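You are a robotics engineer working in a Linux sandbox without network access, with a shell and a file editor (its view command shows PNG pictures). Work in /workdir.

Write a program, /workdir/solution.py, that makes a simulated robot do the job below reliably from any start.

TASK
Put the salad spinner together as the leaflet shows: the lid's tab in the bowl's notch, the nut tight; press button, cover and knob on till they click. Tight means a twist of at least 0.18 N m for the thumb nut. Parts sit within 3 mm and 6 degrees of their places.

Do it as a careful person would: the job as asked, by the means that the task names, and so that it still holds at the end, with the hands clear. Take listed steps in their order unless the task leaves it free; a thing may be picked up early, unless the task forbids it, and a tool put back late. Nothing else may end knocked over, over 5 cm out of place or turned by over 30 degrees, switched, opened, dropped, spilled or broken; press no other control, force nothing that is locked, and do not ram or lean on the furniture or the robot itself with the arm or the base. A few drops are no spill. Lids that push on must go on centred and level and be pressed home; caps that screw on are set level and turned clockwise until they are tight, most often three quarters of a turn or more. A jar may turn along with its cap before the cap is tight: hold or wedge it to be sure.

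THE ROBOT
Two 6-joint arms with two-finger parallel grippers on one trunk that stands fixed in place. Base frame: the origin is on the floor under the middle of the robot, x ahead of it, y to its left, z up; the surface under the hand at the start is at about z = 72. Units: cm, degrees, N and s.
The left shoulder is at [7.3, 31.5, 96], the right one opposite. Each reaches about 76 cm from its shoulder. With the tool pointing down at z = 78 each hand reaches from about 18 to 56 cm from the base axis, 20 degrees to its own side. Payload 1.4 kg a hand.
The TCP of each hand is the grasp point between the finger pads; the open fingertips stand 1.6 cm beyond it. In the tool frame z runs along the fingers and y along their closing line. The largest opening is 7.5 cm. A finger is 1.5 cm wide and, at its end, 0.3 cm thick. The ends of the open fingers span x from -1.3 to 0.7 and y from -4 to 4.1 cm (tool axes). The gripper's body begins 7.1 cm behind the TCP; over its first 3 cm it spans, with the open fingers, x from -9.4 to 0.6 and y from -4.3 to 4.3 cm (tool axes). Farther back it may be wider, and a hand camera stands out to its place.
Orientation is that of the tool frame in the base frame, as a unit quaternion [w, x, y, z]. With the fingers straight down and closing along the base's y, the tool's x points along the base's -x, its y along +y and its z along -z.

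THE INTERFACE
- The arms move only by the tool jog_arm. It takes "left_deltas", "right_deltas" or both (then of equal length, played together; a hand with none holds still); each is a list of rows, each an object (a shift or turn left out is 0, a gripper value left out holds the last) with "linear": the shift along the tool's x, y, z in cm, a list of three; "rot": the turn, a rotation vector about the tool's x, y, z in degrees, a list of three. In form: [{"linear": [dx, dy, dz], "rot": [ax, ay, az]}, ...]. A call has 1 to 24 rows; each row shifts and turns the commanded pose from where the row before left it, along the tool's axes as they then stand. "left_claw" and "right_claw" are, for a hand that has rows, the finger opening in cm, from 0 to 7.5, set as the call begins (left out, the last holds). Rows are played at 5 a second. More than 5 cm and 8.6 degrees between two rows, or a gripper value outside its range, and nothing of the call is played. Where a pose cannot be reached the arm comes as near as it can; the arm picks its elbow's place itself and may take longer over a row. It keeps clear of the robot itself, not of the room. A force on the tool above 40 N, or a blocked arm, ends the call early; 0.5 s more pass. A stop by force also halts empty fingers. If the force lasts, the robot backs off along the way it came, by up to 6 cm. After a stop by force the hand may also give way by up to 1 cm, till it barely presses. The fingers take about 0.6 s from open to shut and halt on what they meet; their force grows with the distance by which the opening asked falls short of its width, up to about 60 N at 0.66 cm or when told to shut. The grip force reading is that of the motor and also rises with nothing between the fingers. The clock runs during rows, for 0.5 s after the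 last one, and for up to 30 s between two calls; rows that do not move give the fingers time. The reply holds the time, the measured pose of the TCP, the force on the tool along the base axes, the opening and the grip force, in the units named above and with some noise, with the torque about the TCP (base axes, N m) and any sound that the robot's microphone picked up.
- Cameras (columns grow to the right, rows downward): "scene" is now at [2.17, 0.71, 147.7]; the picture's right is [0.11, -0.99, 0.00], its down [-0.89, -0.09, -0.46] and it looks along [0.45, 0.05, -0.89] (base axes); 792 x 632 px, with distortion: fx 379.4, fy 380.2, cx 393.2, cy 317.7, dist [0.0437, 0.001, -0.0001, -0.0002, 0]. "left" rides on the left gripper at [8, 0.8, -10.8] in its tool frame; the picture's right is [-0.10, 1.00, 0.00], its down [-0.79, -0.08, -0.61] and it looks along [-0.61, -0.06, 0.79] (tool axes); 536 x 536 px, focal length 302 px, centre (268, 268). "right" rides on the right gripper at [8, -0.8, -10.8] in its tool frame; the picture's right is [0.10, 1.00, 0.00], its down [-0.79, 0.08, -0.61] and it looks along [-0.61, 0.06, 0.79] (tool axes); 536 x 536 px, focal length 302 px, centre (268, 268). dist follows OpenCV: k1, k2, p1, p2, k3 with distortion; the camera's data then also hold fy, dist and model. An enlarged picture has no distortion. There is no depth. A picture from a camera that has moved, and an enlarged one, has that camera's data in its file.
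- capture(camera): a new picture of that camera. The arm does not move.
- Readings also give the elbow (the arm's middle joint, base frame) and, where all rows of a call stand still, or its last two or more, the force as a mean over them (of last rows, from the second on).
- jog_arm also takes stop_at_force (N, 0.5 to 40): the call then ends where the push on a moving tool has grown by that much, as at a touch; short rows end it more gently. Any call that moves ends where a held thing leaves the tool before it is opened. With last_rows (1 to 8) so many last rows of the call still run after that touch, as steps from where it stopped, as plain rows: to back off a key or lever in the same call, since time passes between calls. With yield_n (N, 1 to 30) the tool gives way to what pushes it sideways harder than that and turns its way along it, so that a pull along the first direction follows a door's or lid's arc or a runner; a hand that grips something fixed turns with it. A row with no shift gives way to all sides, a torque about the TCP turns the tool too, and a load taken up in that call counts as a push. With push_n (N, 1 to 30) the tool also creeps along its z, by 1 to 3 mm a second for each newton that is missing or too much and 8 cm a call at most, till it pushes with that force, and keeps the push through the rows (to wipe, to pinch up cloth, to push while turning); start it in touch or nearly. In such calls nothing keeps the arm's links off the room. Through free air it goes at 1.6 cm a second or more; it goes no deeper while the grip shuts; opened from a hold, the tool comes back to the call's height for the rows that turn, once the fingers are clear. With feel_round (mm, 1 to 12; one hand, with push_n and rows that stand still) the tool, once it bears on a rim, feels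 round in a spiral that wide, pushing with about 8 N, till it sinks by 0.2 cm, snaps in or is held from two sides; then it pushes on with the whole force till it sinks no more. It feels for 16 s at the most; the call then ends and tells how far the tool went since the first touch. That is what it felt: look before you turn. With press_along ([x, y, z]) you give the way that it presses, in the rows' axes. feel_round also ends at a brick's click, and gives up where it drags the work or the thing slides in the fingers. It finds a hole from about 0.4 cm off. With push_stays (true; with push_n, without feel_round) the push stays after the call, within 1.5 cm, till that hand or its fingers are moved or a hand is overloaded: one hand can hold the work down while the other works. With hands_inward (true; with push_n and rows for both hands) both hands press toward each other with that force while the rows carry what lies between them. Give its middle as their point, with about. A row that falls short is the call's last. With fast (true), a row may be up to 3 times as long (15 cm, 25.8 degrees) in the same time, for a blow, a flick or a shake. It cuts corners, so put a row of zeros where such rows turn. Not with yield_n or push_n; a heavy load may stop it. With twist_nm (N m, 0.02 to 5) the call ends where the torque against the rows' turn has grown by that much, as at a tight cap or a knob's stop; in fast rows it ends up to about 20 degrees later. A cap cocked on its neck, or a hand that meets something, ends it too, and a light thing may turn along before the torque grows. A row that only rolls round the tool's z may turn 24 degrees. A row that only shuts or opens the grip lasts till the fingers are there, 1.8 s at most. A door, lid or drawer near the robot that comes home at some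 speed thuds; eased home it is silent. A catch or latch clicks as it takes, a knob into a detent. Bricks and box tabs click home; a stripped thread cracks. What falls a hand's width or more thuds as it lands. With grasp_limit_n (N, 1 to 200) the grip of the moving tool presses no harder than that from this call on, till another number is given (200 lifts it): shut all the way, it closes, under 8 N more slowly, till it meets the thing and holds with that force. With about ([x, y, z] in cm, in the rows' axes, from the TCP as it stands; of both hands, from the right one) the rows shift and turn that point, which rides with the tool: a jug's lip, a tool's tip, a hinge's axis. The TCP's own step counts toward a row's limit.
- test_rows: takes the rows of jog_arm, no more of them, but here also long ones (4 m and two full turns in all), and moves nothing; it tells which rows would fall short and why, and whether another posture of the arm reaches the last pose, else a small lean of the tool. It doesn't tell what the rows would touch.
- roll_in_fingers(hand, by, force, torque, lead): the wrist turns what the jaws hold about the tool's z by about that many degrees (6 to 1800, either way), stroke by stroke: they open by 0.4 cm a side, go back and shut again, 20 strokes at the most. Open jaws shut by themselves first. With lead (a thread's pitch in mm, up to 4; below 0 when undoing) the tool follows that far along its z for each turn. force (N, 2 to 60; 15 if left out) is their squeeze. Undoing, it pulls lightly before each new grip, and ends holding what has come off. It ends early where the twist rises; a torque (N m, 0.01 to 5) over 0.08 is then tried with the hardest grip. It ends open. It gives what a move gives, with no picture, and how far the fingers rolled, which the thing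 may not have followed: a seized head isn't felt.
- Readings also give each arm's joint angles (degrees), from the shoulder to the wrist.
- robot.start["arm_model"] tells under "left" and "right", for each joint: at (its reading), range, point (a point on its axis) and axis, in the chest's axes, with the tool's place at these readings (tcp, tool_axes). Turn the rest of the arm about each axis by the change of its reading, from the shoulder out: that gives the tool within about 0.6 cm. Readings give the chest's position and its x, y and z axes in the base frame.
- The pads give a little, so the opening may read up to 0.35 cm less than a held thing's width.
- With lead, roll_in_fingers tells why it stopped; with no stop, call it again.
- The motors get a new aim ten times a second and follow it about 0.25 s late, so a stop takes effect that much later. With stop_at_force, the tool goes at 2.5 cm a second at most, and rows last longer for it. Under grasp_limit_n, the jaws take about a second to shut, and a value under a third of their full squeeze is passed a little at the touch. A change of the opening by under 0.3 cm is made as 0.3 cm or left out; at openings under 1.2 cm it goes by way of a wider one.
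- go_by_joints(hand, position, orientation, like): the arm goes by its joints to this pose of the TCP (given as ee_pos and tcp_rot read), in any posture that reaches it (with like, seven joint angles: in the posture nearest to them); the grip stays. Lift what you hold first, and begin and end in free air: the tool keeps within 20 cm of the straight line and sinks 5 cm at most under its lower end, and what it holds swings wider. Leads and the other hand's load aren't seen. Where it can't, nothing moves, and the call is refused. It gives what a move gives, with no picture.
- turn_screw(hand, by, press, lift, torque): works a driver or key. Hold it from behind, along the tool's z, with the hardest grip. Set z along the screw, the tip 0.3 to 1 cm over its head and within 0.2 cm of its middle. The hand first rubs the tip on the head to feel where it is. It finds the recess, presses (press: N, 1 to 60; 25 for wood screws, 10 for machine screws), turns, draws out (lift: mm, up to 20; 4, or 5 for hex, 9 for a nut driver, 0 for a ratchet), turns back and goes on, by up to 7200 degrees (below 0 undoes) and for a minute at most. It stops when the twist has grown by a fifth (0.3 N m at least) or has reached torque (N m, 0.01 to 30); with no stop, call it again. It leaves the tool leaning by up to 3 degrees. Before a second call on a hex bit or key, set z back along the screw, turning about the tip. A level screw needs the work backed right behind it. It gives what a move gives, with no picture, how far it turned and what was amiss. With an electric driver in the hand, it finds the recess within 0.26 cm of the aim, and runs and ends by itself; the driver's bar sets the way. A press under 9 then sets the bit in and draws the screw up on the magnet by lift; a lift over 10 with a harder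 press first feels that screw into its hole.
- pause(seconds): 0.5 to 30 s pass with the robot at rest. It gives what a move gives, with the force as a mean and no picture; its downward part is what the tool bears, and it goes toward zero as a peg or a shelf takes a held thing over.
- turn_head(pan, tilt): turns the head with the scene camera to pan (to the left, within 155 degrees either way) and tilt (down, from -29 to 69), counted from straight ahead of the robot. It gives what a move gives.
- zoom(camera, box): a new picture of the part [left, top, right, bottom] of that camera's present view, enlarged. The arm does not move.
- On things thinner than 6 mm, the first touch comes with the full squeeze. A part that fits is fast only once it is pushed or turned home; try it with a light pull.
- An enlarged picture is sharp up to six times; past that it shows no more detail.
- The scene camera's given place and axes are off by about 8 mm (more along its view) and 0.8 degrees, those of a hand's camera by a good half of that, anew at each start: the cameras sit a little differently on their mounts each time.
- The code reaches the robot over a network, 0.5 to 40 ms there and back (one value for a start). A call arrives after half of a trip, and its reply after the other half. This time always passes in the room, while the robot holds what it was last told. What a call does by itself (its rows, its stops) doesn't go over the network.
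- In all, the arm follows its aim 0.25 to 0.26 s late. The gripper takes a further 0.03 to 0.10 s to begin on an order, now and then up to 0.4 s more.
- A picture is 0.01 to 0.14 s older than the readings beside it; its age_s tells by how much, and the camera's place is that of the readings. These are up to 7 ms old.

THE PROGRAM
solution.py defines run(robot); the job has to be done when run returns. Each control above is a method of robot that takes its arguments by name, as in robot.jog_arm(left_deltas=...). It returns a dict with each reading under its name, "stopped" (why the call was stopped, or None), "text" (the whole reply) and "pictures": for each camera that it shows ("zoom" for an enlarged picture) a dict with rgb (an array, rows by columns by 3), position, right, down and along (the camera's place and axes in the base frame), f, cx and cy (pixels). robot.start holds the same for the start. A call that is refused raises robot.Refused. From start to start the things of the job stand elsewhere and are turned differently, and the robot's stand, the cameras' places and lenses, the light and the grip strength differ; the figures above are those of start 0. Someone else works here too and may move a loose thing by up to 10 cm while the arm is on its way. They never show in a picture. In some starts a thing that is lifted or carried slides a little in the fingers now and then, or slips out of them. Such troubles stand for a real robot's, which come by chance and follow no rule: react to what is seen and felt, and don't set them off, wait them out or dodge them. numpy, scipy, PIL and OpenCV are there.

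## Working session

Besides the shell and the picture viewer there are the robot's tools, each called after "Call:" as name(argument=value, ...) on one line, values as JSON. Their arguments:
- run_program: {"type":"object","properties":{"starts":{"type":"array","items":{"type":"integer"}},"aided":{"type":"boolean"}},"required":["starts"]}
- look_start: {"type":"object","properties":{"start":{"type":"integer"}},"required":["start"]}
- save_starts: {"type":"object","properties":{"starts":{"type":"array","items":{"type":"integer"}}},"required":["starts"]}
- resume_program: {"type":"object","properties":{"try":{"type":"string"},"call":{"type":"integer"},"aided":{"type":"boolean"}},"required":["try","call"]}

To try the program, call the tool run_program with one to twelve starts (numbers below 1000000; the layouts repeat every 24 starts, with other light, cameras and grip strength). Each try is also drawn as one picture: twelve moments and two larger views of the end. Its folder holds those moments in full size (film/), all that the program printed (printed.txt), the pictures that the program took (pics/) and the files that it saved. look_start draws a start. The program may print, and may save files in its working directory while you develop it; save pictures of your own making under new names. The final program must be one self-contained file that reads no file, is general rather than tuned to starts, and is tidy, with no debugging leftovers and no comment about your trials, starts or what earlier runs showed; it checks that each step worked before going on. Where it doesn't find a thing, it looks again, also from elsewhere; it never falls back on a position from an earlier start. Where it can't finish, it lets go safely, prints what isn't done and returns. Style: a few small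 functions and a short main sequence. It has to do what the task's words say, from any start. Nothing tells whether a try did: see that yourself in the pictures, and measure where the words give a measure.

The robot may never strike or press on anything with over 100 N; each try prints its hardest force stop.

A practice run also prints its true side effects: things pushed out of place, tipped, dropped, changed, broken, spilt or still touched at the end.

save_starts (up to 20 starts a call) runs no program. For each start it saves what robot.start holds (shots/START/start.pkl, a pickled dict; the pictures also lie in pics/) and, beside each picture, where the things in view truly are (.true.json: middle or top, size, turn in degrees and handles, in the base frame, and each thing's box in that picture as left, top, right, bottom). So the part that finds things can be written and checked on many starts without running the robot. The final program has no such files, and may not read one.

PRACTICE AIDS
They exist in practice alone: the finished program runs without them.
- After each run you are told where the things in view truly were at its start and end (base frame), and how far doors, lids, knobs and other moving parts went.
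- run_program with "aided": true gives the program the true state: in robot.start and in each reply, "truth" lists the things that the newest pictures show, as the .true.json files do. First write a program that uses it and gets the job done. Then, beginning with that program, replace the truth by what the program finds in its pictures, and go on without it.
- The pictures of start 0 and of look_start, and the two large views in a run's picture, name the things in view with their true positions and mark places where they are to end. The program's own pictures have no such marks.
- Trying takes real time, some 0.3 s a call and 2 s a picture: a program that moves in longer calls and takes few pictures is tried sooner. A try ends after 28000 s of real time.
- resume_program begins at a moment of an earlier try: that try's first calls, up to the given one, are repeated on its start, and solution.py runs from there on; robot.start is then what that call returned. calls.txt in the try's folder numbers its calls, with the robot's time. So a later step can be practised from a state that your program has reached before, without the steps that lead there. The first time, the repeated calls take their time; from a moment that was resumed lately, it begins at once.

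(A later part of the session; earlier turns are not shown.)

```bash
cd /workdir && cat src/arm.py src/plan.py
```

```text
# ---------------------------------------------------------------- cameras and arms

class Mishap(Exception):
    """A step went wrong and may be tried again."""


class Camera:
    def __init__(self, robot, name, picture):
        self.robot, self.name = robot, name
        self.f, self.centre = picture['f'], np.array([picture['cx'], picture['cy']])
        self.size = np.array(picture['rgb'].shape[1::-1])

    def look(self, place, points, margin):
        """The view from this pose, enlarged on the points with a margin in cm."""
        points = np.reshape(apply(inv(place), points), (-1, 3))
        depth = np.maximum(points[:, 2:], 3)
        uv, pad = points[:, :2] / depth * self.f + self.centre, margin * self.f / depth
        low, high = np.clip((uv - pad).min(0), 0, self.size), np.clip((uv + pad).max(0), 0, self.size)
        half = self.size * np.clip(((high - low) / self.size).max(), 1 / 6, 0.99) / 2
        middle = np.clip((low + high) / 2, half, self.size - half)
        box = [int(round(v)) for v in np.r_[middle - half, middle + half]]
        return View(self.robot.zoom(camera=self.name, box=box)['pictures']['zoom'], place)


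class Head:
    """The scene camera, turned to the table once and for all. Its frame, made level, is the world's."""

    def __init__(self, robot):
        robot.turn_head(pan=0, tilt=57)
        picture = robot.capture(camera='scene')['pictures']['scene']
        self.camera, self.pose = Camera(robot, 'scene', picture), camera_pose(picture)

    def look(self, points, margin):
        return self.camera.look(self.pose, points, margin)


class Arm:
    """One arm. It learns how its joints' readings are off, and by how much friction leaves them behind their aims."""
    JERK = np.array([0.25, 0.15, 0.3, 0.15, 0.12, 0.12])
    DOUBT = np.diag(np.square([1.5, 1.0, 1.5, 3.0, 2.5, 2.0, 1.5, 1.5, 0.6]))
    STIFFNESS = np.array([80.0, 80.0, 80.0, 10.0, 10.0, 10.0])
    SUBSETS = [np.array([(k >> j) & 1 for j in range(6)], bool) for k in range(1, 64)]

    def __init__(self, robot, side):
        self.robot, self.side, self.name = robot, side, side + ' arm'
        self.camera = Camera(robot, side, robot.start['pictures'][side])
        self.offsets, self.doubt, self.shim, self.learnt = np.zeros(9), self.DOUBT, np.eye(4), np.zeros((2, 6))
        self.move, self.load, self.held, self.clarity, self.clicked = None, None, None, 0.0, False
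        self.shut = self.parked = False
        self.read(robot.start)
        self.aim = self.pose
        self.lens = inv(self.pose) @ camera_pose(robot.start['pictures'][side])

    # ------------------------------------------------------------ where it is

    def place(self, q):
        return self.shim @ pose(self.offsets[6:]) @ forward(self.side, q + self.offsets[:6])

    def joints(self, T):
        return inverse(self.side, pose(-self.offsets[6:]) @ inv(self.shim) @ T) - self.offsets[:6]

    def within(self, T, elbow):
        """The pose, drawn in toward the shoulder till the elbow is bent this far."""
        inward = unit(np.r_[[6, 30 * SIDE[self.side]] - T[:2, 3], 0])
        poses = np.array([pose(way * inward) @ T for way in np.arange(0, 20, 0.5)])
        return poses[np.argmax(self.joints(poses)[:, 2] >= elbow)]

    def radial(self):
        """Turns the arm's axes (outward, sideways, up) into those of the base."""
        return rot([0, 0, self.q[0]])

    def jacobian(self, point=(0, 0, 0), q=None):
        """Shift of a tool point, and turn, per degree of each joint, in the arm's axes."""
        q = self.q if q is None else q
        slopes = np.array([twist(self.place(q), self.place(q + 0.1 * e), point) * 10 for e in np.eye(6)])
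        return (slopes.reshape(6, 2, 3) @ rot([0, 0, q[0]])).reshape(6, 6).T

    def error(self, target, point=(0, 0, 0)):
        """The way to the target for a tool point, in the arm's axes."""
        return (twist(self.pose, target, point).reshape(2, 3) @ self.radial()).ravel()

    def read(self, reply):
        """The joint angles are rounded; the reading of the tool's position refines them."""
        a, s = reply[self.side + '_joint angles'], SIDE[self.side]
        q = np.array([-s * a[0], a[1], a[3] - 90, a[4] - 90, s * (a[5] - 90), s * a[6]])
        p = forward(self.side, q)[:3, 3]
        J = np.array([forward(self.side, q + 0.1 * e)[:3, 3] - p for e in np.eye(6)]).T * 10
        self.q = q + J.T @ np.linalg.solve(J @ J.T + 0.1 * np.eye(3), reply[self.side + '_ee_pos'] - p)
        self.pose = self.place(self.q)
        self.opening, self.torque = reply[self.side + '_grip_width'], reply[self.side + '_moment'][2]
        self.clicked |= 'snap' in reply.get('heard', '')

    def learn(self, seen, known):
        """Correct the offsets from a thing of known pose as the hand camera shows it; its turn about the upright is left out."""
        relative = inv(self.pose) @ seen
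        self.unpin()
        seen = self.pose @ relative
        J = np.c_[np.kron(np.eye(2), self.radial()) @ self.jacobian(relative[:3, 3]), np.eye(6)[:, :3]][:5]
        error = np.r_[known[:3, 3] - seen[:3, 3], np.degrees(np.cross(seen[:3, 2], known[:3, 2]))[:2]]
        self.doubt = self.doubt + np.diag(np.square([0.15] * 6 + [0.05] * 3))
        gain = self.doubt @ J.T @ np.linalg.inv(J @ self.doubt @ J.T + np.diag(np.square([0.1, 0.1, 0.1, 0.2, 0.2])))
        self.offsets += gain @ error
        self.doubt -= gain @ J @ self.doubt
        self.pose = self.place(self.q)
        self.pin(self.pose @ relative, known @ turn(z=yaw_of(inv(known) @ self.pose @ relative)))
        dbg('   learn', self.side, 'error', error, 'offsets', self.offsets)

    def pin(self, seen, known):
        """Shift the arm's idea of its pose so that, hereabouts, what it sees agrees with what is known."""
        self.shim = known @ inv(seen) @ self.shim
        self.pose = self.place(self.q)

    def unpin(self):
        self.pin(self.shim, np.eye(4))

    def look(self, points, margin):
        return self.camera.look(self.pose @ self.lens, points, margin)

    def blocker(self, margin=0.08):
        return Hand(self.opening, margin), self.pose

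    # ------------------------------------------------------------ orders to the motors

    def finish(self, reply):
        self.read(reply)
        self.parked = False
        dbg_reply(self, reply)
        if reply['stopped']:
            self.aim = forward(self.side, self.q)
            raise Mishap('the %s %s' % (self.name, reply['stopped']))

    def send(self, q):
        """Aim the joints at these angles in one hop."""
        q, s = np.clip(q, LOW, HIGH), SIDE[self.side]
        T = forward(self.side, q)
        try:
            reply = self.robot.go_by_joints(hand=self.side, position=T[:3, 3].tolist(),
                                            orientation=np.roll(Rotation.from_matrix(T[:3, :3]).as_quat(), 1).tolist(),
                                            like=np.array([-s * q[0], q[1], 0, q[2] + 90, q[3] + 90, s * q[4] + 90, s * q[5]]).tolist())
        except self.robot.Refused:
            dbg('   REFUSED', q)
            return self.play([q])
        self.aim = T
        self.finish(reply)

    def play(self, aims, **stops):
        """Pass smoothly through the joint aims."""
        rows = []
        for q in aims:
            T = forward(self.side, q)
            step = inv(self.aim) @ T
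            shift, spin = step[:3, 3], rotvec(step)
            n = int(max(np.linalg.norm(shift) / 4.5, np.linalg.norm(spin) / 8)) + 1
            rows += [{'linear': (rot(-spin * k / n) @ shift / n).tolist(), 'rot': (spin / n).tolist()} for k in range(n)]
            self.aim = T
        for k in range(0, len(rows), 24):
            self.finish(self.robot.jog_arm(**{self.side + '_deltas': rows[k:k + 24]}, **stops))

    def grip(self, opening, force=40):
        orders = {self.side + '_deltas': [{'linear': [0, 0, 0]}] * (4 if opening else 7), self.side + '_claw': float(min(opening, 7.5))}
        self.shut = not opening
        self.finish(self.robot.jog_arm(grasp_limit_n=force, **orders))

    # ------------------------------------------------------------ moving against friction

    def lags(self, q=None):
        """How far rising and falling joints stay behind their aims."""
        shoulder = max((self.q if q is None else q)[1], 0)
        return self.learnt + [[0.3, 0.55 + 0.02 * shoulder, 0.85, 1.1, 0.9, 0.8], [-0.3, -0.95 - 0.027 * shoulder, -1.15, -1.15, -0.9, -0.8]]

    def lead(self, motion, q=None):
        """The lag to expect in joints that move by this much; a joint at rest is aimed at mid-play."""
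        rising, falling = self.lags(q)
        return (rising + falling) / 2 + np.clip(motion / 0.03, -1, 1) * (rising - falling) / 2

    def note_lag(self, aim, motion, went):
        """Learn from where the joints came to rest: one that did not stir needs more."""
        stuck = went * np.sign(motion) < 0.04
        for way, known, learnt in zip((1, -1), self.lags(), self.learnt):
            excess = aim - self.q - known
            learnt += np.where(stuck, way * np.clip(way * excess + 0.06, 0.06, 0.3), np.clip(0.5 * excess, -0.6, 0.6)) * (way * motion > 0.02)
        self.learnt = np.clip(self.learnt, -1.5, 1.5)

    def relax(self):
        self.send(self.q + self.lead(np.zeros(6)))

    def step(self, motion, free=True):
        """Move the joints by a little. Their lag is learnt only in free air."""
        before, aim = self.q, self.q + motion + self.lead(motion)
        self.send(aim)
        if free:
            self.note_lag(aim, motion, self.q - before)
        dbg('      step', motion, 'went', self.q - before, 'lag', aim - self.q, level=2)

    def nudge(self, target, tolerance, point=(0, 0, 0), free=True):
        """One step toward the target by the steadiest joints that will do, with the elbow kept bent. Gives whether any was worth while."""
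        error, J = self.error(target, point) / tolerance, self.jacobian(point) / np.reshape(tolerance, (6, 1))
        choices = []
        for use in self.SUBSETS:
            motion = np.zeros(6)
            motion[use] = np.linalg.solve(J[:, use].T @ J[:, use] + 0.02 * np.eye(use.sum()), J[:, use].T @ error)
            if not use[2] or self.q[2] + motion[2] > min(self.q[2], -58):
                choices.append((np.sum((J @ motion - error) ** 2) + np.sum((J * self.JERK * use) ** 2), motion))
        cost, motion = min(choices, key=first)
        if cost < error @ error - 0.3:
            self.step(motion, free)
        return cost < error @ error - 0.3

    def settle(self, target, tolerance, point=(0, 0, 0), tries=6):
        """Bring a tool point within the tolerance (arm's axes) of the target."""
        for _ in range(tries):
            if np.any(np.abs(self.error(target, point)) > tolerance):
                self.nudge(target, tolerance, point)

    def slide(self, target, point=(0, 0, 0), free=True):
        """To the target along a straight line, piece by piece."""
        start, way = self.pose, twist(self.pose, target, point)
        n = int(np.linalg.norm(way[:3]) / 1.5) + 1
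        for k in range(1, n + 1):
            self.nudge(nudged(start, way * k / n, apply(start, point)), (0.1, 0.1, 0.2, 1.5, 1.5, 1.5), point, free)

    def touch_down(self, target):
        """Straight down toward the target, till something bears the load."""
        reach = 0.6
        while reach < 1.3 and self.pose[2, 3] > target[2, 3]:
            height = self.pose[2, 3]
            self.nudge(rise(height - reach - target[2, 3]) @ target, (0.2, 0.2, 0.1, 2, 2, 2), free=False)
            reach = 0.6 if height - self.pose[2, 3] > 0.25 else reach + 0.4

    def lifted(self, q, point, height, outward=0.0):
        """The joint angles that raise a tool point by the shoulder and the wrist's pitch alone."""
        goal = apply(self.place(q), point) + rot([0, 0, q[0]]) @ [outward, 0, height]
        for _ in range(3):
            way = (goal - apply(self.place(q), point)) @ rot([0, 0, q[0]])
            q = q + np.eye(6)[:, [1, 3]] @ np.linalg.solve(self.jacobian(point, q)[np.ix_([0, 2], [1, 3])], way[[0, 2]])
        return q

    def peck(self, gap, depth, point, sweep=True):
        """Down by the shoulder alone, whose arc is sure. If held up past the gap, sweep outward."""
        start, aim = apply(self.pose, point)[2], self.q + self.lead(np.eye(6)[1])
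        rising, falling = self.lags()
        aim[1] += 0.5 * gap
        for _ in range(7):
            aim[1] += 0.3
            self.send(aim)
            sunk = start - apply(self.pose, point)[2]
            dbg('      peck', sunk, 'lag', aim - self.q, level=2)
            if sunk > depth:
                break
            if sweep and sunk > gap - 0.15 and aim[1] - self.q[1] > rising[1] + 0.45:
                aim[3] = min(aim[3], self.q[3] + falling[3]) - 0.25

    def bearing(self, q, force, point, motion=None):
        """The aim so far past these joint angles that a tool point bears down with the force."""
        torques = -self.jacobian(point, q)[2] * np.degrees(0.01) * force
        lead = self.lead(torques * [0, 1, 1, 1, 0, 0] if motion is None else motion, q)
        return q + lead + np.degrees(torques / self.STIFFNESS)

    def screw(self, path, torque, helper):
        """Follow the path, bearing down lightly: smoothly till the twist grows, then step by step. Gives whether it reached the torque.

        A stop slackens both arms, so the helping one gets its aim anew."""
        aims = [self.bearing(q, 6, TIP, motion / 10) for q, motion in zip(path, np.gradient(path, axis=0))]
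        self.send(aims[0])
        try:
            self.play(aims[1:], twist_nm=0.15)
        except Mishap:
            helper.send(inverse(helper.side, helper.aim))
            for aim in aims[np.abs(path - self.q)[:, 5].argmin():]:
                self.send(aim)
                dbg('     turn', self.q[5], self.opening, 'M', self.torque)
                if self.torque > torque:
                    break
        return self.torque > torque

    def arc(self, centre):
        """The joint angles that take the leaning hand clockwise about its fingertips, in small even steps, on its own side."""
        path = self.joints(np.array([hand_pose(centre, heading, 45) @ pose(-TIP) for heading in np.arange(90, -12, -0.5)]))
        path = path[((path > STEADY + 10) & (path < HIGH - 10)).all(1)]
        if len(path) < 40:
            raise Mishap('it is out of reach')
        length = np.cumsum(np.abs(np.diff(path, axis=0, prepend=path[:1]) / [4, 4, 2.4, 4, 4, 4]).max(1))
        return path[np.unique(length.astype(int), return_index=True)[1]]

    def go(self, *targets):
        """Through the poses in turn, by joint steps of some 3 cm."""
        q, aims, motion = self.q, [], np.zeros(6)
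        for T in targets:
            goal = np.clip(self.joints(T), LOW, HIGH)
            way = twist(self.place(q), self.place(goal))
            length = max(np.linalg.norm(way[:3]), np.linalg.norm(way[3:]) / 2.2)
            if length > 0.05:
                n, motion = int(length / 3) + 2, goal - q
                shares = (1 - np.cos(np.arange(1, n + 1) * np.pi / n)) / 4 + np.arange(1, n + 1) / n / 2
                aims += [q + motion * share + self.lead(motion, q + motion * share) for share in shares]
                q = goal
        if aims:
            self.play(aims[:-1])
            self.send(aims[-1])
            self.learnt = self.learnt * 0.5
            motion = motion * (np.abs(motion) > 1.5)
            self.note_lag(aims[-1], motion, motion)


# ---------------------------------------------------------------- choosing how to take a part

def solids(things):
    """Each loft of the (shape, pose, wall) things as a box with round corners; with a wall, as a tube."""
    frames, sizes = [], []
    for shape, T, wall in things:
        for points in (piece.reshape(-1, 3) for piece in shape.lofts):
            middle, half = (points.max(0) + points.min(0)) / 2, np.ptp(points, axis=0) / 2
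            corner = (half[:2].sum() - np.abs(points - middle)[:, :2].sum(1).max()) / (2 - np.sqrt(2))
            frames.append(inv(T @ pose(middle)))
            sizes.append([*half, min(corner, *half[:2]), wall or 99])
    return np.array(frames), np.array(sizes)


@functools.cache
def hand_points(opening):
    """Points on the hand, its wrist's motor and its camera's line of sight, each with the room it needs."""
    shares = np.r_[0:2:0.2, 2:3.01:0.125]
    rings = np.array([np.interp(shares, range(4), column) for column in FINGER.reshape(4, -1).T]).T.reshape(-1, 4, 3)
    one = np.concatenate([rings[:, a] + (rings[:, b] - rings[:, a]) * s for a, b in ((0, 1), (3, 2)) for s in np.linspace(0, 1, 4)])
    one = np.c_[one + [0, opening / 2, 0], 0.1 + 0.1 * np.maximum(-one[:, 2], 0)]
    body = [[x, y, z, 1.5] for x in (-9.4, -6, -2.7, 0.6) for y in (-4.3, -1.5, 1.5, 4.3) for z in (-7.5, -11, -15)]
    camera = [[8.5, 0, -11.4, 3.1], [4, 0, -10.5, 2.0], *([8 * s, 0, -10.8 * s, 0.2] for s in (0.35, 0.5, 0.65, 0.8))]
    wrist = [[x - 4.4, y, -16.6, 4.0] for x, y in circle(6.3, 12)[3:10]]
    return np.concatenate([one, one * [1, -1, 1, 1], body, camera, wrist])


def room(T, hand, obstacles, floor):
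    """How far the hand, in this pose, stays clear of the obstacles and of the floor."""
    points, need = apply(T, hand[:, :3]), hand[:, 3]
    frames, sizes = obstacles
    near = np.linalg.norm(frames[:, :3] @ T[:, 3], axis=1) < np.linalg.norm(sizes[:, :3], axis=1) + 24
    frames, sizes = frames[near], sizes[near, None]
    d = np.abs(points @ frames[:, :3, :3].transpose(0, 2, 1) + frames[:, None, :3, 3]) - sizes[..., :3]
    flat = d[..., :2] + sizes[..., 3:4]
    side = np.linalg.norm(np.maximum(flat, 0), axis=2) + np.minimum(flat.max(2), 0) - sizes[..., 3]
    side = np.maximum(side, -side - sizes[..., 4])
    distance = np.hypot(np.maximum(side, 0), np.maximum(d[..., 2], 0)) + np.minimum(np.maximum(side, d[..., 2]), 0)
    ground = points[:, 2] - np.where(need > 1.4, BOARD, floor)
    return (np.minimum(distance.min(0, initial=99), ground) - need).min()


def awkwardness(arm, T):
    """What it costs to hold the tool in these poses; endless near the joints' limits."""
    q, slope = arm.joints(T), T[..., 2, 2]
    cost = (q[..., 4] / 45) ** 2 + (q[..., 5] / 65) ** 2 + (np.maximum(-30 - q[..., 2], 0) / 9) ** 2 + 9 * np.maximum(0.8 + slope, 0) ** 2
    return np.where(((q > LOW + 6) & (q < HIGH - 6)).all(-1) & (slope < -0.3), cost, np.inf)


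def screening(T, eye, point):
    """What it costs that the wrist, in these tool poses, stands between the eye and the point."""
    wrist = T[..., :3, :3] @ [-4.4, 0, -14] + T[..., :3, 3]
    return (np.maximum(15 - np.linalg.norm(np.cross(wrist - eye, unit(point - eye)), axis=-1), 0) / 5) ** 2


def cheapest(costs, limit):
    """The indices of the costs under the limit, cheapest first."""
    under = np.nonzero(costs < limit)
    return np.transpose(under)[np.argsort(costs[under])]


def free_spots(view, part, others):
    """For either side and the middle, a place near the robot where the table looks bare and even."""
    spots, reach = [], part.shape.radius + 1.5
    disc = np.concatenate([np.c_[circle(r, 30), np.zeros(30)] for r in np.linspace(0.3, reach, 8)])
    for wish in ((35, 25), (35, 0), (35, -25)):
        places = np.mgrid[-5:13:1.5, -13:13.1:1.5, :1].reshape(3, -1).T + [*wish, BOARD]
        colours = np.log(view.sample(view.project(places[:, None] + disc)[0]) + 10)
        colours -= 0.7 * colours.mean(2, keepdims=True)
        uneven = np.linalg.norm(colours - np.median(colours, axis=1, keepdims=True), axis=2).max(1)
        gaps = np.min([np.linalg.norm((places - apply(other.pose, other.shape.middle))[:, :2], axis=1) - other.shape.radius for other in others], axis=0)
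        costs = 30 * np.maximum(uneven - 0.1, 0) + np.linalg.norm(places[:, :2] - wish, axis=1) / 8 + np.maximum(reach + 5 - gaps, 0) / 2
        spots.append((costs.min(), places[costs.argmin()]))
    return [spot for cost, spot in spots if cost < max(3, min(spots, key=first)[0] + 0.5)]


class Move:
    """A way to take a part from its start to a goal: to its seat if it goes home, else to a spot on the table."""

    def __init__(self, cost, arm, grip, width, start, goal, home):
        self.cost, self.arm, self.grip, self.width = cost, arm, grip, width
        self.start, self.goal, self.home = start, goal, home

    def gripping(self):
        return max(self.width - 0.6, 0.1) < self.arm.opening < self.width + 0.6


class Planner:
    """Chooses the least awkward way to move a part, with room for the hand at both ends."""

    def __init__(self, arms, part, seats, obstacles, eye):
        self.arms, self.part, self.seats, self.obstacles = arms, part, np.array(seats), obstacles
        self.grips, self.widths, self.ranks = part.grips
        self.around, self.known = solids(obstacles), {}
        self.seating = 1.6 * self.holding(self.seats[:, None] @ self.grips)
        if part.name == 'basket':
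            self.seating += screening(self.seats[:, None] @ self.grips, eye, apply(seats[0], part.shape.middle))

    def holding(self, poses):
        return np.array([awkwardness(arm, poses) for arm in self.arms])

    def squeeze(self, T, opening, things, floor):
        """What it costs that the hand has little room."""
        gap = room(T, hand_points(min(opening, 7.5)), things, floor)
        return np.inf if gap < 0 else 3 * max(0.15 - gap, 0)

    def taking(self, start):
        """The squeeze, by grip, of taking the part from this pose."""
        things = solids(self.obstacles + [(self.part.shape, start, None)] * (self.part.name != 'basket'))
        on_edge = min(abs(tilt(start) - flat) for flat in (0, 180, *self.part.lying)) > 4
        floor = apply(start, self.part.shape.points)[:, 2].min() + 0.6 * on_edge
        return lambda k: self.squeeze(start @ self.grips[k], self.widths[k] + 1.4, things, floor)

    def leaving(self, a, k):
        """The cost of the best seat for this arm and grip, and that seat."""
        best = np.inf, None
        for s, in cheapest(self.seating[a, :, k], self.seating[a, :, k].min() + 1):
            T = rise(self.part.drop) @ self.seats[s] @ self.grips[k]
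            key = (np.round(T, 2) + 0.0).tobytes(), self.widths[k]
                self.known[key] = 0 if self.part.name == 'basket' else self.squeeze(T, self.widths[k] + 0.7, self.around, TABLE)
            best = min(best, (self.seating[a, s, k] + self.known[key], self.seats[s]), key=first)
        return best

    def direct(self, start, limit=np.inf):
        """The best move from the start to a seat, or None if it would cost more than the limit."""
        costs, taking, best = self.holding(start @ self.grips) + self.ranks, self.taking(start), None
        bounds = costs + self.seating.min(1)
        for a, k in cheapest(bounds, limit):
            if bounds[a, k] >= limit:
                break
            cost, seat = self.leaving(a, k)
            if cost + costs[a, k] < limit and (cost := cost + costs[a, k] + taking(k)) < limit:
                limit, best = cost, Move(cost, self.arms[a], self.grips[k], self.widths[k], start, seat, True)
        return best

    def detour(self, start, spots, limit):
        """The best move to one of the spots, counting what is left to do from there."""
        part, taking, best, seen = self.part, self.taking(start), None, set()
        costs = self.holding(start @ self.grips) + self.ranks
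        for k in np.nonzero(costs.min(0) < limit)[0]:
            costs[:, k] += taking(k)
        usable = np.nonzero(costs.min(0) < limit)[0]
        hands = np.array([hand_pose(spot + 2 * UP, heading, lean) for spot in spots for heading in ROUND for lean in range(-50, 51, 10)])
        turns = hands[:, None, :3, :3] @ self.grips[usable, :3, :3].transpose(0, 2, 1)
        tilts = np.degrees(np.arccos(np.clip(turns[..., 2, 2], -1, 1)))
        rests = np.where(tilts < 45, 0, part.lying[0] if part.lying and part.period < 360 else 0)
        slack = abs(tilts - np.where(rests, 85, 0))
        bounds = costs[:, None, usable] + self.holding(hands)[..., None] + 1.5 + np.where(slack < 21, (slack / 14) ** 2, np.inf)
        headings = np.degrees(np.where(rests, np.arctan2(turns[..., 1, 2], turns[..., 0, 2]), np.arctan2(turns[..., 1, 0], turns[..., 0, 0])))
        kinds = np.round(headings % np.where(rests, 360, part.period or 1) / 20)
        for a, h, u in cheapest(bounds, limit):
            kind, k = (*hands[h, :2, 3], rests[h, u], kinds[h, u]), usable[u]
            if bounds[a, h, u] >= limit or kind in seen:
                continue
            goal = resting(part, pose(R=turns[h, u]), *hands[h, :2, 3], BOARD)
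            cost = bounds[a, h, u] + self.squeeze(goal @ self.grips[k], self.widths[k] + 1.2, self.around, BOARD)
            if cost < limit:
                seen.add(kind)
                settled = pose(R=rot(unit(np.cross(UP, goal[:3, 2])) * (rests[h, u] - tilts[h, u]))) @ goal
                later = self.direct(resting(part, settled, *hands[h, :2, 3], BOARD), min(limit - cost, 7))
                cost += later.cost if later else 7 + rests[h, u] / 60
            if cost < limit:
                limit, best = cost, Move(cost, self.arms[a], self.grips[k], self.widths[k], start, goal, False)
        return best
```

```bash
cd /workdir && cat src/parts.py src/survey.py src/kin.py src/models.py
```

```text
TABLE, BOARD, THREAD = 72.0, 72.8, 0.75
# Windows of hue, saturation and brightness (as a multiple of the picture's median).
COLOURS = {'white': ((-99, 199), (-1, 55), (1.12, 9)), 'black': ((-99, 199), (-1, 100), (0, 0.58)),
           'green': ((35, 68), (100, 999), (0.3, 9)), 'yellow': ((17.5, 30), (165, 999), (0.4, 9)),
           'orange': ((7, 16.5), (172, 999), (0.5, 9)), 'red': ((-8, 6), (140, 999), (0.4, 9))}
SPOKES = {'drive plate': 8, 'small gear': 12, 'large gear': 24}
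# Turns after which a part looks nearly, but not quite, the same.
TWINS = {'drive plate': (0, 45), 'lid': (0, -8, 8), 'small gear': (0, 30, 60), 'large gear': range(0, 90, 15), 'cover': (0, 180)}
ROUND = range(0, 360, 15)


class Part:
    """What is known of a part.

    blob: core radius, outer radius and height of its patch of colour; period: the turn that leaves it unchanged (0 if round);
    leaning, lying: the tilts at which it may be found on an edge or on its side;
    holds: (point where the fingertips may cross it, headings of the hand, width), best first;
    mate, seat: the part that carries it, and its origin in that part's frame;
    gates: heights over the seat where it must be centred, and how well;
    drop: how far over the seat it may be let go."""

    def __init__(self, name, colour=None, blob=None, period=0, leaning=(), lying=(), holds=(), mate=None, seat=None, gates=(), drop=0.1, play=0):
        self.name, self.shape, self.colour, self.blob = name, SHAPES[name], colour, blob
        self.period, self.leaning, self.lying = period, leaning, lying
        self.mate, self.seat, self.gates, self.drop, self.play = mate, seat, gates, drop, play
        self.big = self.shape.radius > 6
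        self.pose, self.placed, self.fast, self.tight = None, False, False, False
        grips = [(pose(point) @ hand_pose((0, 0, 0), heading, lean) @ pose(UP * np.interp(abs(lean), (45, 65, 115, 135), (0, 0.55, 0.55, 0.1)) - TIP),
                  width, 0.6 * rank) for rank, (points, headings, width) in enumerate(holds)
                 for point, heading in zip(np.broadcast_to(points, (len(headings), 3)), headings) for lean in range(-180, 180, 5)]
        if name == 'knob':
            grips += [(pose(self.shape.middle) @ turn(z=spin) @ turn(x=side) @ hand_pose((0, 0, 1), 0, 0), 3.3, 0.6)
                      for spin in range(0, 360, 10) for side in (90, -90)]
        self.grips = [np.array(column) for column in zip(*grips)]

    def attitudes(self):
        """The ways it may be turned as it lies about."""
        spins = np.arange(3) * 120 / SPOKES[self.name] if self.name in SPOKES else np.arange(0, self.period or 1, 15)
        flat = [turn(y=angle) @ turn(z=spin) for angle in ([0] if self.big else [0, 180]) for spin in spins]
        leaning = [turn(z=a) @ turn(y=angle) @ turn(z=spin - a) for angle in self.leaning
                   for a in range(0, 360, 60 if angle < 25 else 30) for spin in spins]
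        lying = [turn(z=a) @ turn(y=angle) @ turn(z=spin) for angle in self.lying
                 for a in range(0, 360, 30) for spin in (spins if self.period < 360 else (0, 90, 180, 270))]
        return flat + leaning + lying

    def shun(self, grip):
        """Make grips like this one, which went wrong, a worse choice."""
        grips, _, ranks = self.grips
        ranks += 0.7 * ((grips[:, :3, :3] * grip[:3, :3]).sum((1, 2)) > 2.85)

    def odds(self, T):
        """Parts mostly stand upright."""
        return 1.0 if tilt(T) < 4 or self.name == 'knob' else 0.85 if self.name == 'crank' and tilt(T) > 40 else 0.96


def make_parts():
    """The parts in the leaflet's order."""
    rim = [[apply(turn(z=a), (0, y, z)) for a in ROUND for y in (8.22, -8.22)] for z in (6.45, 6.7)]
    parts = [
        Part('bowl'),
        Part('basket', 'green', (7.0, 15.0, 4.0), holds=[(points, np.repeat(ROUND, 2), 0.46) for points in rim],
             mate='bowl', seat=(0, 0, 0.9), gates=[(9.0, 0.5), (1.9, 0.15)], drop=1.3),
        Part('drive plate', 'white', (7.0, 13.0, 1.7), 90,
             holds=[((0, 0, 1.0), ROUND, 1.54), ((0, 0, 1.7), ROUND, 1.54), ((0, 0, 2.9), ROUND, 0.8)],
             mate='bowl', seat=(0, 0, 8.72), gates=[(2.3, 0.25), (0.8, 0.12)], drop=0.2, play=1),
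        Part('lid', 'white', (8.0, 14.0, 1.8), 360,
             holds=[((*AXLE, 2.0), ROUND, 0.76), ((*AXLE, 3.2), ROUND, 0.76), ((*BOSS, 0.5), ROUND, 3.0)],
             mate='bowl', seat=(0, 0, 10.29), gates=[(3.0, 0.25), (0.7, 0.1)], drop=0.03, play=1),
        Part('bush', 'black', (1.7, 3.5, 1.2), 0, (20, 40), (90,), [((0, 0, 0.7), ROUND, 3.2), ((0, 0, 0.95), ROUND, 3.2)],
             mate='lid', seat=(0, 0, -0.6), gates=[(3.05, 0.12), (1.65, 0.1)], drop=0.3),
        Part('small gear', 'yellow', (1.3, 3.0, 1.2), 90, (20, 38), (90, 70, 112),
             [((0, 0, 0.42), ROUND, 2.6), ((0, 0, 0.6), ROUND, 2.6), ((0, 0, 1.15), ROUND, 1.76)],
             mate='drive plate', seat=(0, 0, 2.45), gates=[(1.55, 0.04)], drop=0.3, play=10),
        Part('large gear', 'orange', (2.5, 5.0, 1.5), 90, (17,), (120,), [((0, 0, 1.4), ROUND, 2.04), ((0, 0, 1.9), ROUND, 2.04)],
             mate='lid', seat=(*AXLE, 0.85), gates=[(4.63, 0.06), (1.1, 0.1)], drop=0.2, play=3),
        Part('button', 'red', (1.6, 3.5, 1.6), 0, (30, 100), (73,), [((0, 0, 1.85), ROUND, 2.8)],
             mate='lid', seat=(*BOSS, 0.02), gates=[(1.38, 0.1)], drop=0.3),
        Part('cover', 'green', (4.0, 8.0, 2.5), 360, (9,), (90,), [((0, 0, 1.5), (0, 180), 5.8), ((0, 0, 2.1), (0, 180), 5.8)],
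             mate='lid', seat=(AXLE[0] - 1.41, 0, 0), gates=[(5.5, 0.4), (2.6, 0.2), (1.75, 0.1), (0.6, 0.06)], drop=0.05, play=0.3),
        Part('crank', 'white', (2.2, 6.0, 1.2), 360, (18,), (90, 163), [((*PIN, 1.2), ROUND, 0.8), ((*PIN, 1.5), ROUND, 0.8), ((0.6, 0, 0.45), (0, 180), 2.8)],
             mate='large gear', seat=(0, 0, 2.6), gates=[(2.05, 0.15), (0.9, 0.04)], drop=0.05, play=6),
        Part('nut', 'black', (1.5, 3.5, 1.2), 0, (18, 35), (90,), [((0, 0, 0.45), ROUND, 2.6), ((0, 0, 0.7), ROUND, 2.6)],
             mate='lid', seat=(*AXLE, 4.37 + THREAD), gates=[(0.4, 0.06)], drop=0.05),
        Part('knob', 'green', (1.6, 3.8, 1.7), 0, (60, 110), (86,), [((0, 0, 1.2), ROUND, 2.4), ((0, 0, 1.8), ROUND, 2.4)],
             mate='crank', seat=(*PIN, 0.9), gates=[(1.7, 0.08)], drop=0.6)]
    return {part.name: part for part in parts}


# ---------------------------------------------------------------- finding the parts

def likeness(view, colour):
    """Which pixels of the view have this colour."""
    hsv = cv2.cvtColor(view.smooth / 255, cv2.COLOR_RGB2HSV) * [0.5, 255, 1]
    hsv[..., 0] = (hsv[..., 0] + 20) % 180 - 20
    hsv[..., 2] /= np.median(hsv[..., 2])
    if colour == 'black':
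        hsv[..., 1] *= np.minimum(2 * hsv[..., 2], 1)
    low, high = np.transpose(COLOURS[colour])
    return ((hsv > low) & (hsv < high)).all(2)


def silhouette(view, shape, T):
    mask = np.zeros(view.rgb.shape[:2], np.uint8)
    for corners in np.clip(view.project(apply(T, shape.triangles))[0], -3000, 3000).round().astype(np.int32):
        cv2.fillConvexPoly(mask, corners, 1)
    return mask


def blobs(view, part, known):
    """Places on the table with a patch of the part's colour and size, likeliest first."""
    if part.name == 'bowl':
        guesses = [pose([x, y, TABLE]) for x in (40, 52, 64) for y in range(-48, 49, 12)]
        fits = search(view, part.shape, guesses, 7, keep=8, doubt=(1.0, 0.5))
        return [view.at_height(view.project(apply(T, part.shape.middle))[0], TABLE + part.shape.middle[2]) for _, T in fits]
    if part.colour == 'white':
        mask = view.smooth.min(2) / np.median(view.smooth.max(2))
    else:
        mask = likeness(view, part.colour).astype(np.float32)
    for other in known:
        if other.colour == part.colour:
            mask[cv2.dilate(silhouette(view, other.shape, other.pose), np.ones((5, 5))) > 0] = np.median(mask)
    core, around, height = part.blob
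    x, y = np.mgrid[15:90:0.3, -78:78:0.3]
    grid = np.dstack([x, y, np.full_like(x, TABLE + height)])
    uv = view.project(grid)[0].astype(np.float32)
    plan = cv2.GaussianBlur(cv2.remap(mask, uv[..., 0], uv[..., 1], cv2.INTER_LINEAR), (0, 0), core / 0.6)
    ring = [np.roll(plan, shift, (0, 1)) for shift in circle(around / 0.3, 12).round().astype(int)]
    response = (plan - np.sort(ring, axis=0)[-3]) * (x > 23) * (x < (78 if part.big else 71))
    peaks = (response >= cv2.dilate(response, np.ones((int(around * 4) | 1,) * 2))) & (response > 0.08)
    return grid[peaks][np.argsort(-response[peaks])]


def resting(part, attitude, x, y, floor):
    """The part's pose, so turned, with its middle over (x, y) and its lowest point on the floor."""
    points, middle = apply(attitude, part.shape.points), apply(attitude, part.shape.middle)
    return pose([x - middle[0], y - middle[1], floor - points[:, 2].min()]) @ attitude


def overlap(view, part, T, liking, blockers):
    """How well the part's colour fills its silhouette and ends with it; 1 where colour tells nothing."""
    if part.big or part.colour == 'white':
        return 1.0
    inside = silhouette(view, part.shape, T)
    width = int(0.25 * view.f / view.project(T[:3, 3])[1]) + 2
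    around = cv2.dilate(inside, np.ones((2 * width + 1,) * 2)) > 0
    for body, place in blockers:
        if isinstance(body, Hand):
            around &= silhouette(view, body, place) == 0
    inside, liking = (inside > 0) & around, liking & around
    return min(1.0, 0.25 + (inside & liking).sum() / max(1, (inside | liking).sum()))


def polish(view, shape, T, blockers, doubt):
    """Fit afresh from poses close by, since edges that lie close together are easily mistaken."""
    best = fit(view, shape, T, blockers, (3, 1.8), doubt)
    for _ in range(3):
        score, T = best
        pivot = apply(T, shape.middle)
        depth = view.project(pivot)[1]
        size = min(0.03 * shape.radius + 0.04, 8 * depth / view.f)
        axes = np.array([*view.camera[:3, :2].T, unit(pivot - view.eye) * min(depth / shape.radius, 3 * doubt[0] / size)])
        shifts = np.r_[axes, -axes, 2 * axes[2:], -2 * axes[2:]] * size
        turns = np.r_[axes[:2], -axes[:2]] * min(np.degrees(1.5 * size / shape.radius), doubt[-2] if len(doubt) > 2 else doubt[1])
        for step in np.r_[np.c_[shifts, 0 * shifts], np.c_[0 * turns, turns]]:
            best = max(best, fit(view, shape, nudged(T, step, pivot), blockers, (4, 2.5, 1.8), doubt, 400), key=first)
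        if best[0] < score + 0.02:
            break
    return best


def match(view, part, guesses, slack, doubt, blockers=(), twins=True):
    """The best fit near any of the guesses, as (score, pose); edges and colour both count."""
    liking = None if part.big else likeness(view, part.colour)
    if part.name == 'crank':
        liking = 0.6 + 0.4 * liking
    fits = search(view, part.shape, guesses, slack, liking, blockers, 5 if part.big else 10, doubt)
    if not fits:
        return 0.0, guesses[0]
    T = max(fits, key=lambda item: item[0] * overlap(view, part, item[1], liking, blockers) * part.odds(item[1]))[1]
    if part.name == 'bowl':
        T = mark_turn(view, T, 180)
    score, T = polish(view, part.shape, T, blockers, doubt)
    if twins and part.name in TWINS:
        twins = [T @ turn(z=a) for a in TWINS[part.name]]
        score, T = max((fit(view, part.shape, P, blockers, (6, 3, 1.8), doubt, 1500) for P in twins), key=first)
    return score * max(overlap(view, part, T, liking, blockers), 0.7), T


def mark_turn(view, T, sweep):
    """Turn the bowl's pose, by the sweep at most, so that its mark lies on the green triangle under the notch."""
    x, z = np.mgrid[-1.4:1.41:0.1, 7.7:8.6:0.2].reshape(2, -1)
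    poses = [T @ turn(z=a) for a in np.arange(-sweep, sweep, 0.2)]
    uv = view.project(np.array([apply(P, np.c_[x, x ** 2 / 19 - 9.6, z]) for P in poses]))[0].astype(np.float32)
    green = cv2.remap(likeness(view, 'green').astype(np.float32), uv[..., 0], uv[..., 1], cv2.INTER_LINEAR)
    response = (green * np.cos(x * np.pi / 1.4)).mean(1)
    return poses[response.argmax()] if response.max() > 0.1 else T


def locate(view, part, spot, floors, doubt):
    """Fit the part, however it lies on one of the floors, to the patch of colour at the spot."""
    pixel, guesses = view.project(spot)[0], []
    for floor in floors:
        for attitude in part.attitudes():
            level = apply(resting(part, attitude, 0, 0, floor), part.shape.middle)[2]
            guesses.append(resting(part, attitude, *view.at_height(pixel, level)[:2], floor))
    return match(view, part, guesses, min(4.0, 0.8 + 0.7 * part.shape.radius), doubt)
import functools

import cv2
import numpy as np
from scipy.spatial.transform import Rotation

UP = np.array([0.0, 0.0, 1.0])
SIDE = {'left': 1.0, 'right': -1.0}
LOW = np.array([-140.0, -85.0, -72.0, -175.0, -85.0, -115.0])
HIGH = np.array([140.0, 115.0, 82.0, -5.0, 85.0, 115.0])
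STEADY = np.array([-140.0, -85.0, -50.0, -175.0, -85.0, -115.0])
FLIP = np.diag([-1.0, 1.0, -1.0])


def unit(v):
    v = np.asarray(v, float)
    return v / np.maximum(np.linalg.norm(v, axis=-1, keepdims=True), 1e-12)


def rot(degrees):
    """Rotation matrix of a rotation vector in degrees."""
    return cv2.Rodrigues(np.radians(np.asarray(degrees, float)))[0]


def rotvec(R):
    return np.degrees(Rotation.from_matrix(R[:3, :3]).as_rotvec())


def pose(p=(0, 0, 0), R=None):
    T = np.eye(4)
    T[:3, 3] = p
    if R is not None:
        T[:3, :3] = R
    return T


def turn(x=0.0, y=0.0, z=0.0):
    return pose(R=rot([x, y, z]))


def inv(T):
    return pose(-T[:3, :3].T @ T[:3, 3], T[:3, :3].T)


def apply(T, points):
    return np.asarray(points, float) @ T[:3, :3].T + T[:3, 3]


def wrap(angle, period=360.0):
    return (angle + period / 2) % period - period / 2


def forward(side, q):
    """Tool pose for the joint angles (yaw, shoulder, elbow, pitch, swing, roll)."""
    T = pose([6, 30 * SIDE[side], 96]) @ turn(z=q[0]) @ pose([2, 0, 0]) @ turn(y=q[1])
    T = T @ pose([0, 0, 26.4]) @ turn(y=q[2]) @ pose([24.5, 0, 6]) @ turn(y=q[3])
    return T @ pose([0, 0, -7.4]) @ turn(x=q[4]) @ turn(z=q[5]) @ pose([-4.4, 0, -16.63], FLIP)


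def inverse(side, T):
    """Joint angles for a tool pose, or for many; beyond reach the elbow comes out past its limit."""
    R = T[..., :3, :3] @ FLIP
    x, y, z = np.moveaxis(T[..., :3, 3] + R @ [4.4, 0, 16.63] - [6, 30 * SIDE[side], 96], -1, 0)
    yaw = np.arctan2(y, x)
    c, s = np.cos(yaw)[..., None], np.sin(yaw)[..., None]
    ahead, across = c * R[..., 0, :] + s * R[..., 1, :], c * R[..., 1, :] - s * R[..., 0, :]
    pitch = np.arctan2(ahead[..., 2], R[..., 2, 2])
    swing, roll = np.arcsin(np.clip(-across[..., 2], -1, 1)), np.arctan2(across[..., 0], across[..., 1])
    r, h = np.hypot(x, y) - 2 + 7.4 * np.sin(pitch), z + 7.4 * np.cos(pitch)
    fore = np.hypot(24.5, 6)
    bend = np.arccos(np.clip((r * r + h * h - 26.4 ** 2 - fore ** 2) / (2 * 26.4 * fore), -1, 1))
    shoulder = np.arctan2(r, h) - np.arctan2(fore * np.sin(bend), 26.4 + fore * np.cos(bend))
    elbow = bend - np.arctan2(24.5, 6)
    return np.degrees(np.stack([yaw, shoulder, elbow, pitch - shoulder - elbow, swing, roll], -1))


def hand_pose(p, heading, lean):
    """Tool pose whose fingers lean from straight down toward the heading."""
    return pose(p, rot([0, 0, heading]) @ rot([0, -lean, 0]) @ FLIP)


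def rise(height):
    return pose([0, 0, height])


def twist(A, B, point=(0, 0, 0)):
    """Shift of a point, and turn, in base axes, that take pose A to pose B."""
    return np.r_[apply(B, point) - apply(A, point), rotvec(B[:3, :3] @ A[:3, :3].T)]


def tilt(T):
    return np.degrees(np.arccos(np.clip(T[2, 2], -1, 1)))


def yaw_of(T):
    return np.degrees(np.arctan2(T[1, 0] - T[0, 1], T[0, 0] + T[1, 1]))


def first(item):
    return item[0]


# ---------------------------------------------------------------- the parts, in cm

TIP = np.array([0.2, 0, 1.44])
FINGER = np.array([[[-8.5, 0.18, -7.0], [0.82, 0.18, -7.0], [0.82, 3.0, -7.0], [-8.5, 2.6, -7.0]],
                   [[-4.5, 0.18, -3.0], [0.82, 0.18, -3.5], [0.82, 1.43, -3.5], [-4.5, 1.06, -3.0]],
                   [[-1.59, 0.0, 0.3], [0.79, 0.0, -1.45], [0.79, 0.61, -1.45], [-1.59, 0.35, 0.3]],
                   [[-0.48, 0.0, 1.43], [0.57, 0.0, 1.44], [0.57, 0.27, 1.44], [-0.48, 0.27, 1.43]]])


def fingertips(opening):
    """The ends of both fingers in the tool frame, as the hand camera sees them."""
    one = FINGER[1:] + [0, opening / 2, 0]
    shape = Shape(one, one[:, ::-1] * [1, -1, 1])
    root = (shape.ends[:, :, 2] < -2.9).all(1)
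    shape.normals[root], shape.sharp[root] = 0, False
    return shape


class Hand(Shape):
    """Fingers and body of a hand, for what they hide."""

    def __init__(self, opening, margin):
        one = FINGER + [0, opening / 2, 0] + margin * np.array([[-1, -1, 1], [1, -1, 1], [1, 1, 1], [-1, 1, 1]])
        super().__init__(one, one[:, ::-1] * [1, -1, 1], prism(oblong(10, 9), -26, -7.1, at=(-4.4, 0)))


def crank_outline():
    arc = circle(0.7, 24)
    half = np.concatenate([[5.9, 0.27] + arc[:7], [[1.4, 1.4]], [-0.7, 0.7] + arc[6:13]])
    return np.concatenate([half, half[::-1] * [1, -1]])


def plug(outline, z, at=(0, 0), depth=0.2):
    """The mouth of a hole at this height."""
    return prism(outline, *sorted((z - depth, z)), at=at)


AXLE, BOSS, PIN = (3.456, 0), (-6.0, 0), (5.5, 0)
SHAFT = [lathe((0.77, 0), (0.77, 2.45), (0.62, 2.6)), prism(oblong(0.79, 0.79), 2.6, 4.0)]
SHAPES = {
    'bowl': Shape(lathe((8.03, 0), (8.03, 0.37), (9.49, 9.93), (7.6, 1.8), (7.1, 0.9), (6.2, 0.45), (0.01, 0.4), n=72),
                  lathe((1.4, 0.55), (1.4, 1.05)), lathe((0.5, 1.05), (0.5, 2.35), (0.1, 2.75), n=24),
                  np.array([[[-0.9, y, 8.85], [0, y, 7.1], [0.9, y, 8.85]] for y in (-9.57, -9.6)])),
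    'basket': Shape(lathe((7.06, 0), (8.25, 6.52), (8.45, 6.52), (8.45, 7.39), (7.99, 7.39), (7.99, 6.52), (6.7, 1.8),
                          (6.3, 0.9), (5.5, 0.3), (0.01, 0.1), n=72), lathe((1.3, 0.3), (1.3, 1.08)), plug(circle(0.56), 1.08)),
    'drive plate': Shape(lathe((8.45, -0.3), (8.45, 0), n=72), *SHAFT,
                         *[apply(turn(z=45 * k), prism(oblong(6.58, 0.16), 0, 0.13, at=(4.49, 0))) for k in range(8)]),
    'lid': Shape(lathe((9.7, -0.4), (9.7, 0), n=72), plug(circle(1.22), 0), lathe((0.9, 0), (0.9, 0.85), at=AXLE),
                 lathe((0.38, 0.85), (0.38, 5.38), (0.29, 5.48), at=AXLE, n=24),
                 lathe((1.5, 0), (1.5, 1.4), at=BOSS), plug(circle(1.2), 1.4, BOSS),
                 *[prism(oblong(2.36, 0.2), 0, 0.32, at=(x, y)) for x in (-0.4, 4.23) for y in (-3.11, 3.11)],
                 prism(oblong(2.0, 1.15), -0.8, 0, at=(0, -9.5))),
    'bush': Shape(lathe((1.03, 0), (1.15, 0.12), (1.15, 0.6)), lathe((1.6, 0.6), (1.6, 1.4)), plug(circle(0.853), 1.4),
                  plug(circle(0.853), 0, depth=-0.2)),
    'small gear': Shape(prism(cog(12, [(0.88, 0.155), (1.12, 0.125), (1.323, 0.054)]), 0, 0.9), lathe((0.88, 0.9), (0.88, 1.7)),
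                        plug(oblong(0.886, 0.886), 1.7), plug(oblong(0.886, 0.886), 0, depth=-0.2)),
    'large gear': Shape(prism(cog(24, [(1.997, 0.154), (2.25, 0.124), (2.443, 0.053)], 7.5), 0, 0.9), lathe((1.02, 0.9), (1.02, 2.6)),
                        prism(oblong(1.4, 1.4), 2.6, 3.5), plug(circle(0.443, 24), 3.5), plug(circle(0.443, 24), 0, depth=-0.2)),
    'button': Shape(lathe((0.85, 0), (1.0, 0.15), (1.0, 1.42)), lathe((1.4, 1.42), (1.4, 2.31), (0.7, 2.48), (0.01, 2.5))),
    'cover': Shape(loft((oblong(8.7, 5.8, 1.13), 0), (oblong(8.7, 5.8, 1.13), 2.9), (oblong(8.1, 5.2, 0.83), 3.2)),
                   plug(circle(1.12), 3.2, (1.41, 0)), plug(oblong(8.2, 5.3, 0.88), 0, depth=-0.2)),
    'crank': Shape(prism(crank_outline(), 0, 0.9), plug(oblong(1.5, 1.5), 0.9), plug(oblong(1.5, 1.5), 0, depth=-0.2),
                   lathe((0.4, 0.9), (0.4, 2.48), (0.28, 2.6), at=PIN, n=24)),
    'nut': Shape(lathe((1.31, 0), (1.31, 1.2), (1.11, 1.5)), plug(circle(0.45, 24), 0, depth=-0.2)),
    'knob': Shape(lathe((1.09, 0), (1.09, 1.8), (1.245, 2.6), (1.095, 3.1), (0.57, 3.3)), plug(circle(0.55, 24), 0, depth=-0.2)),
}
```

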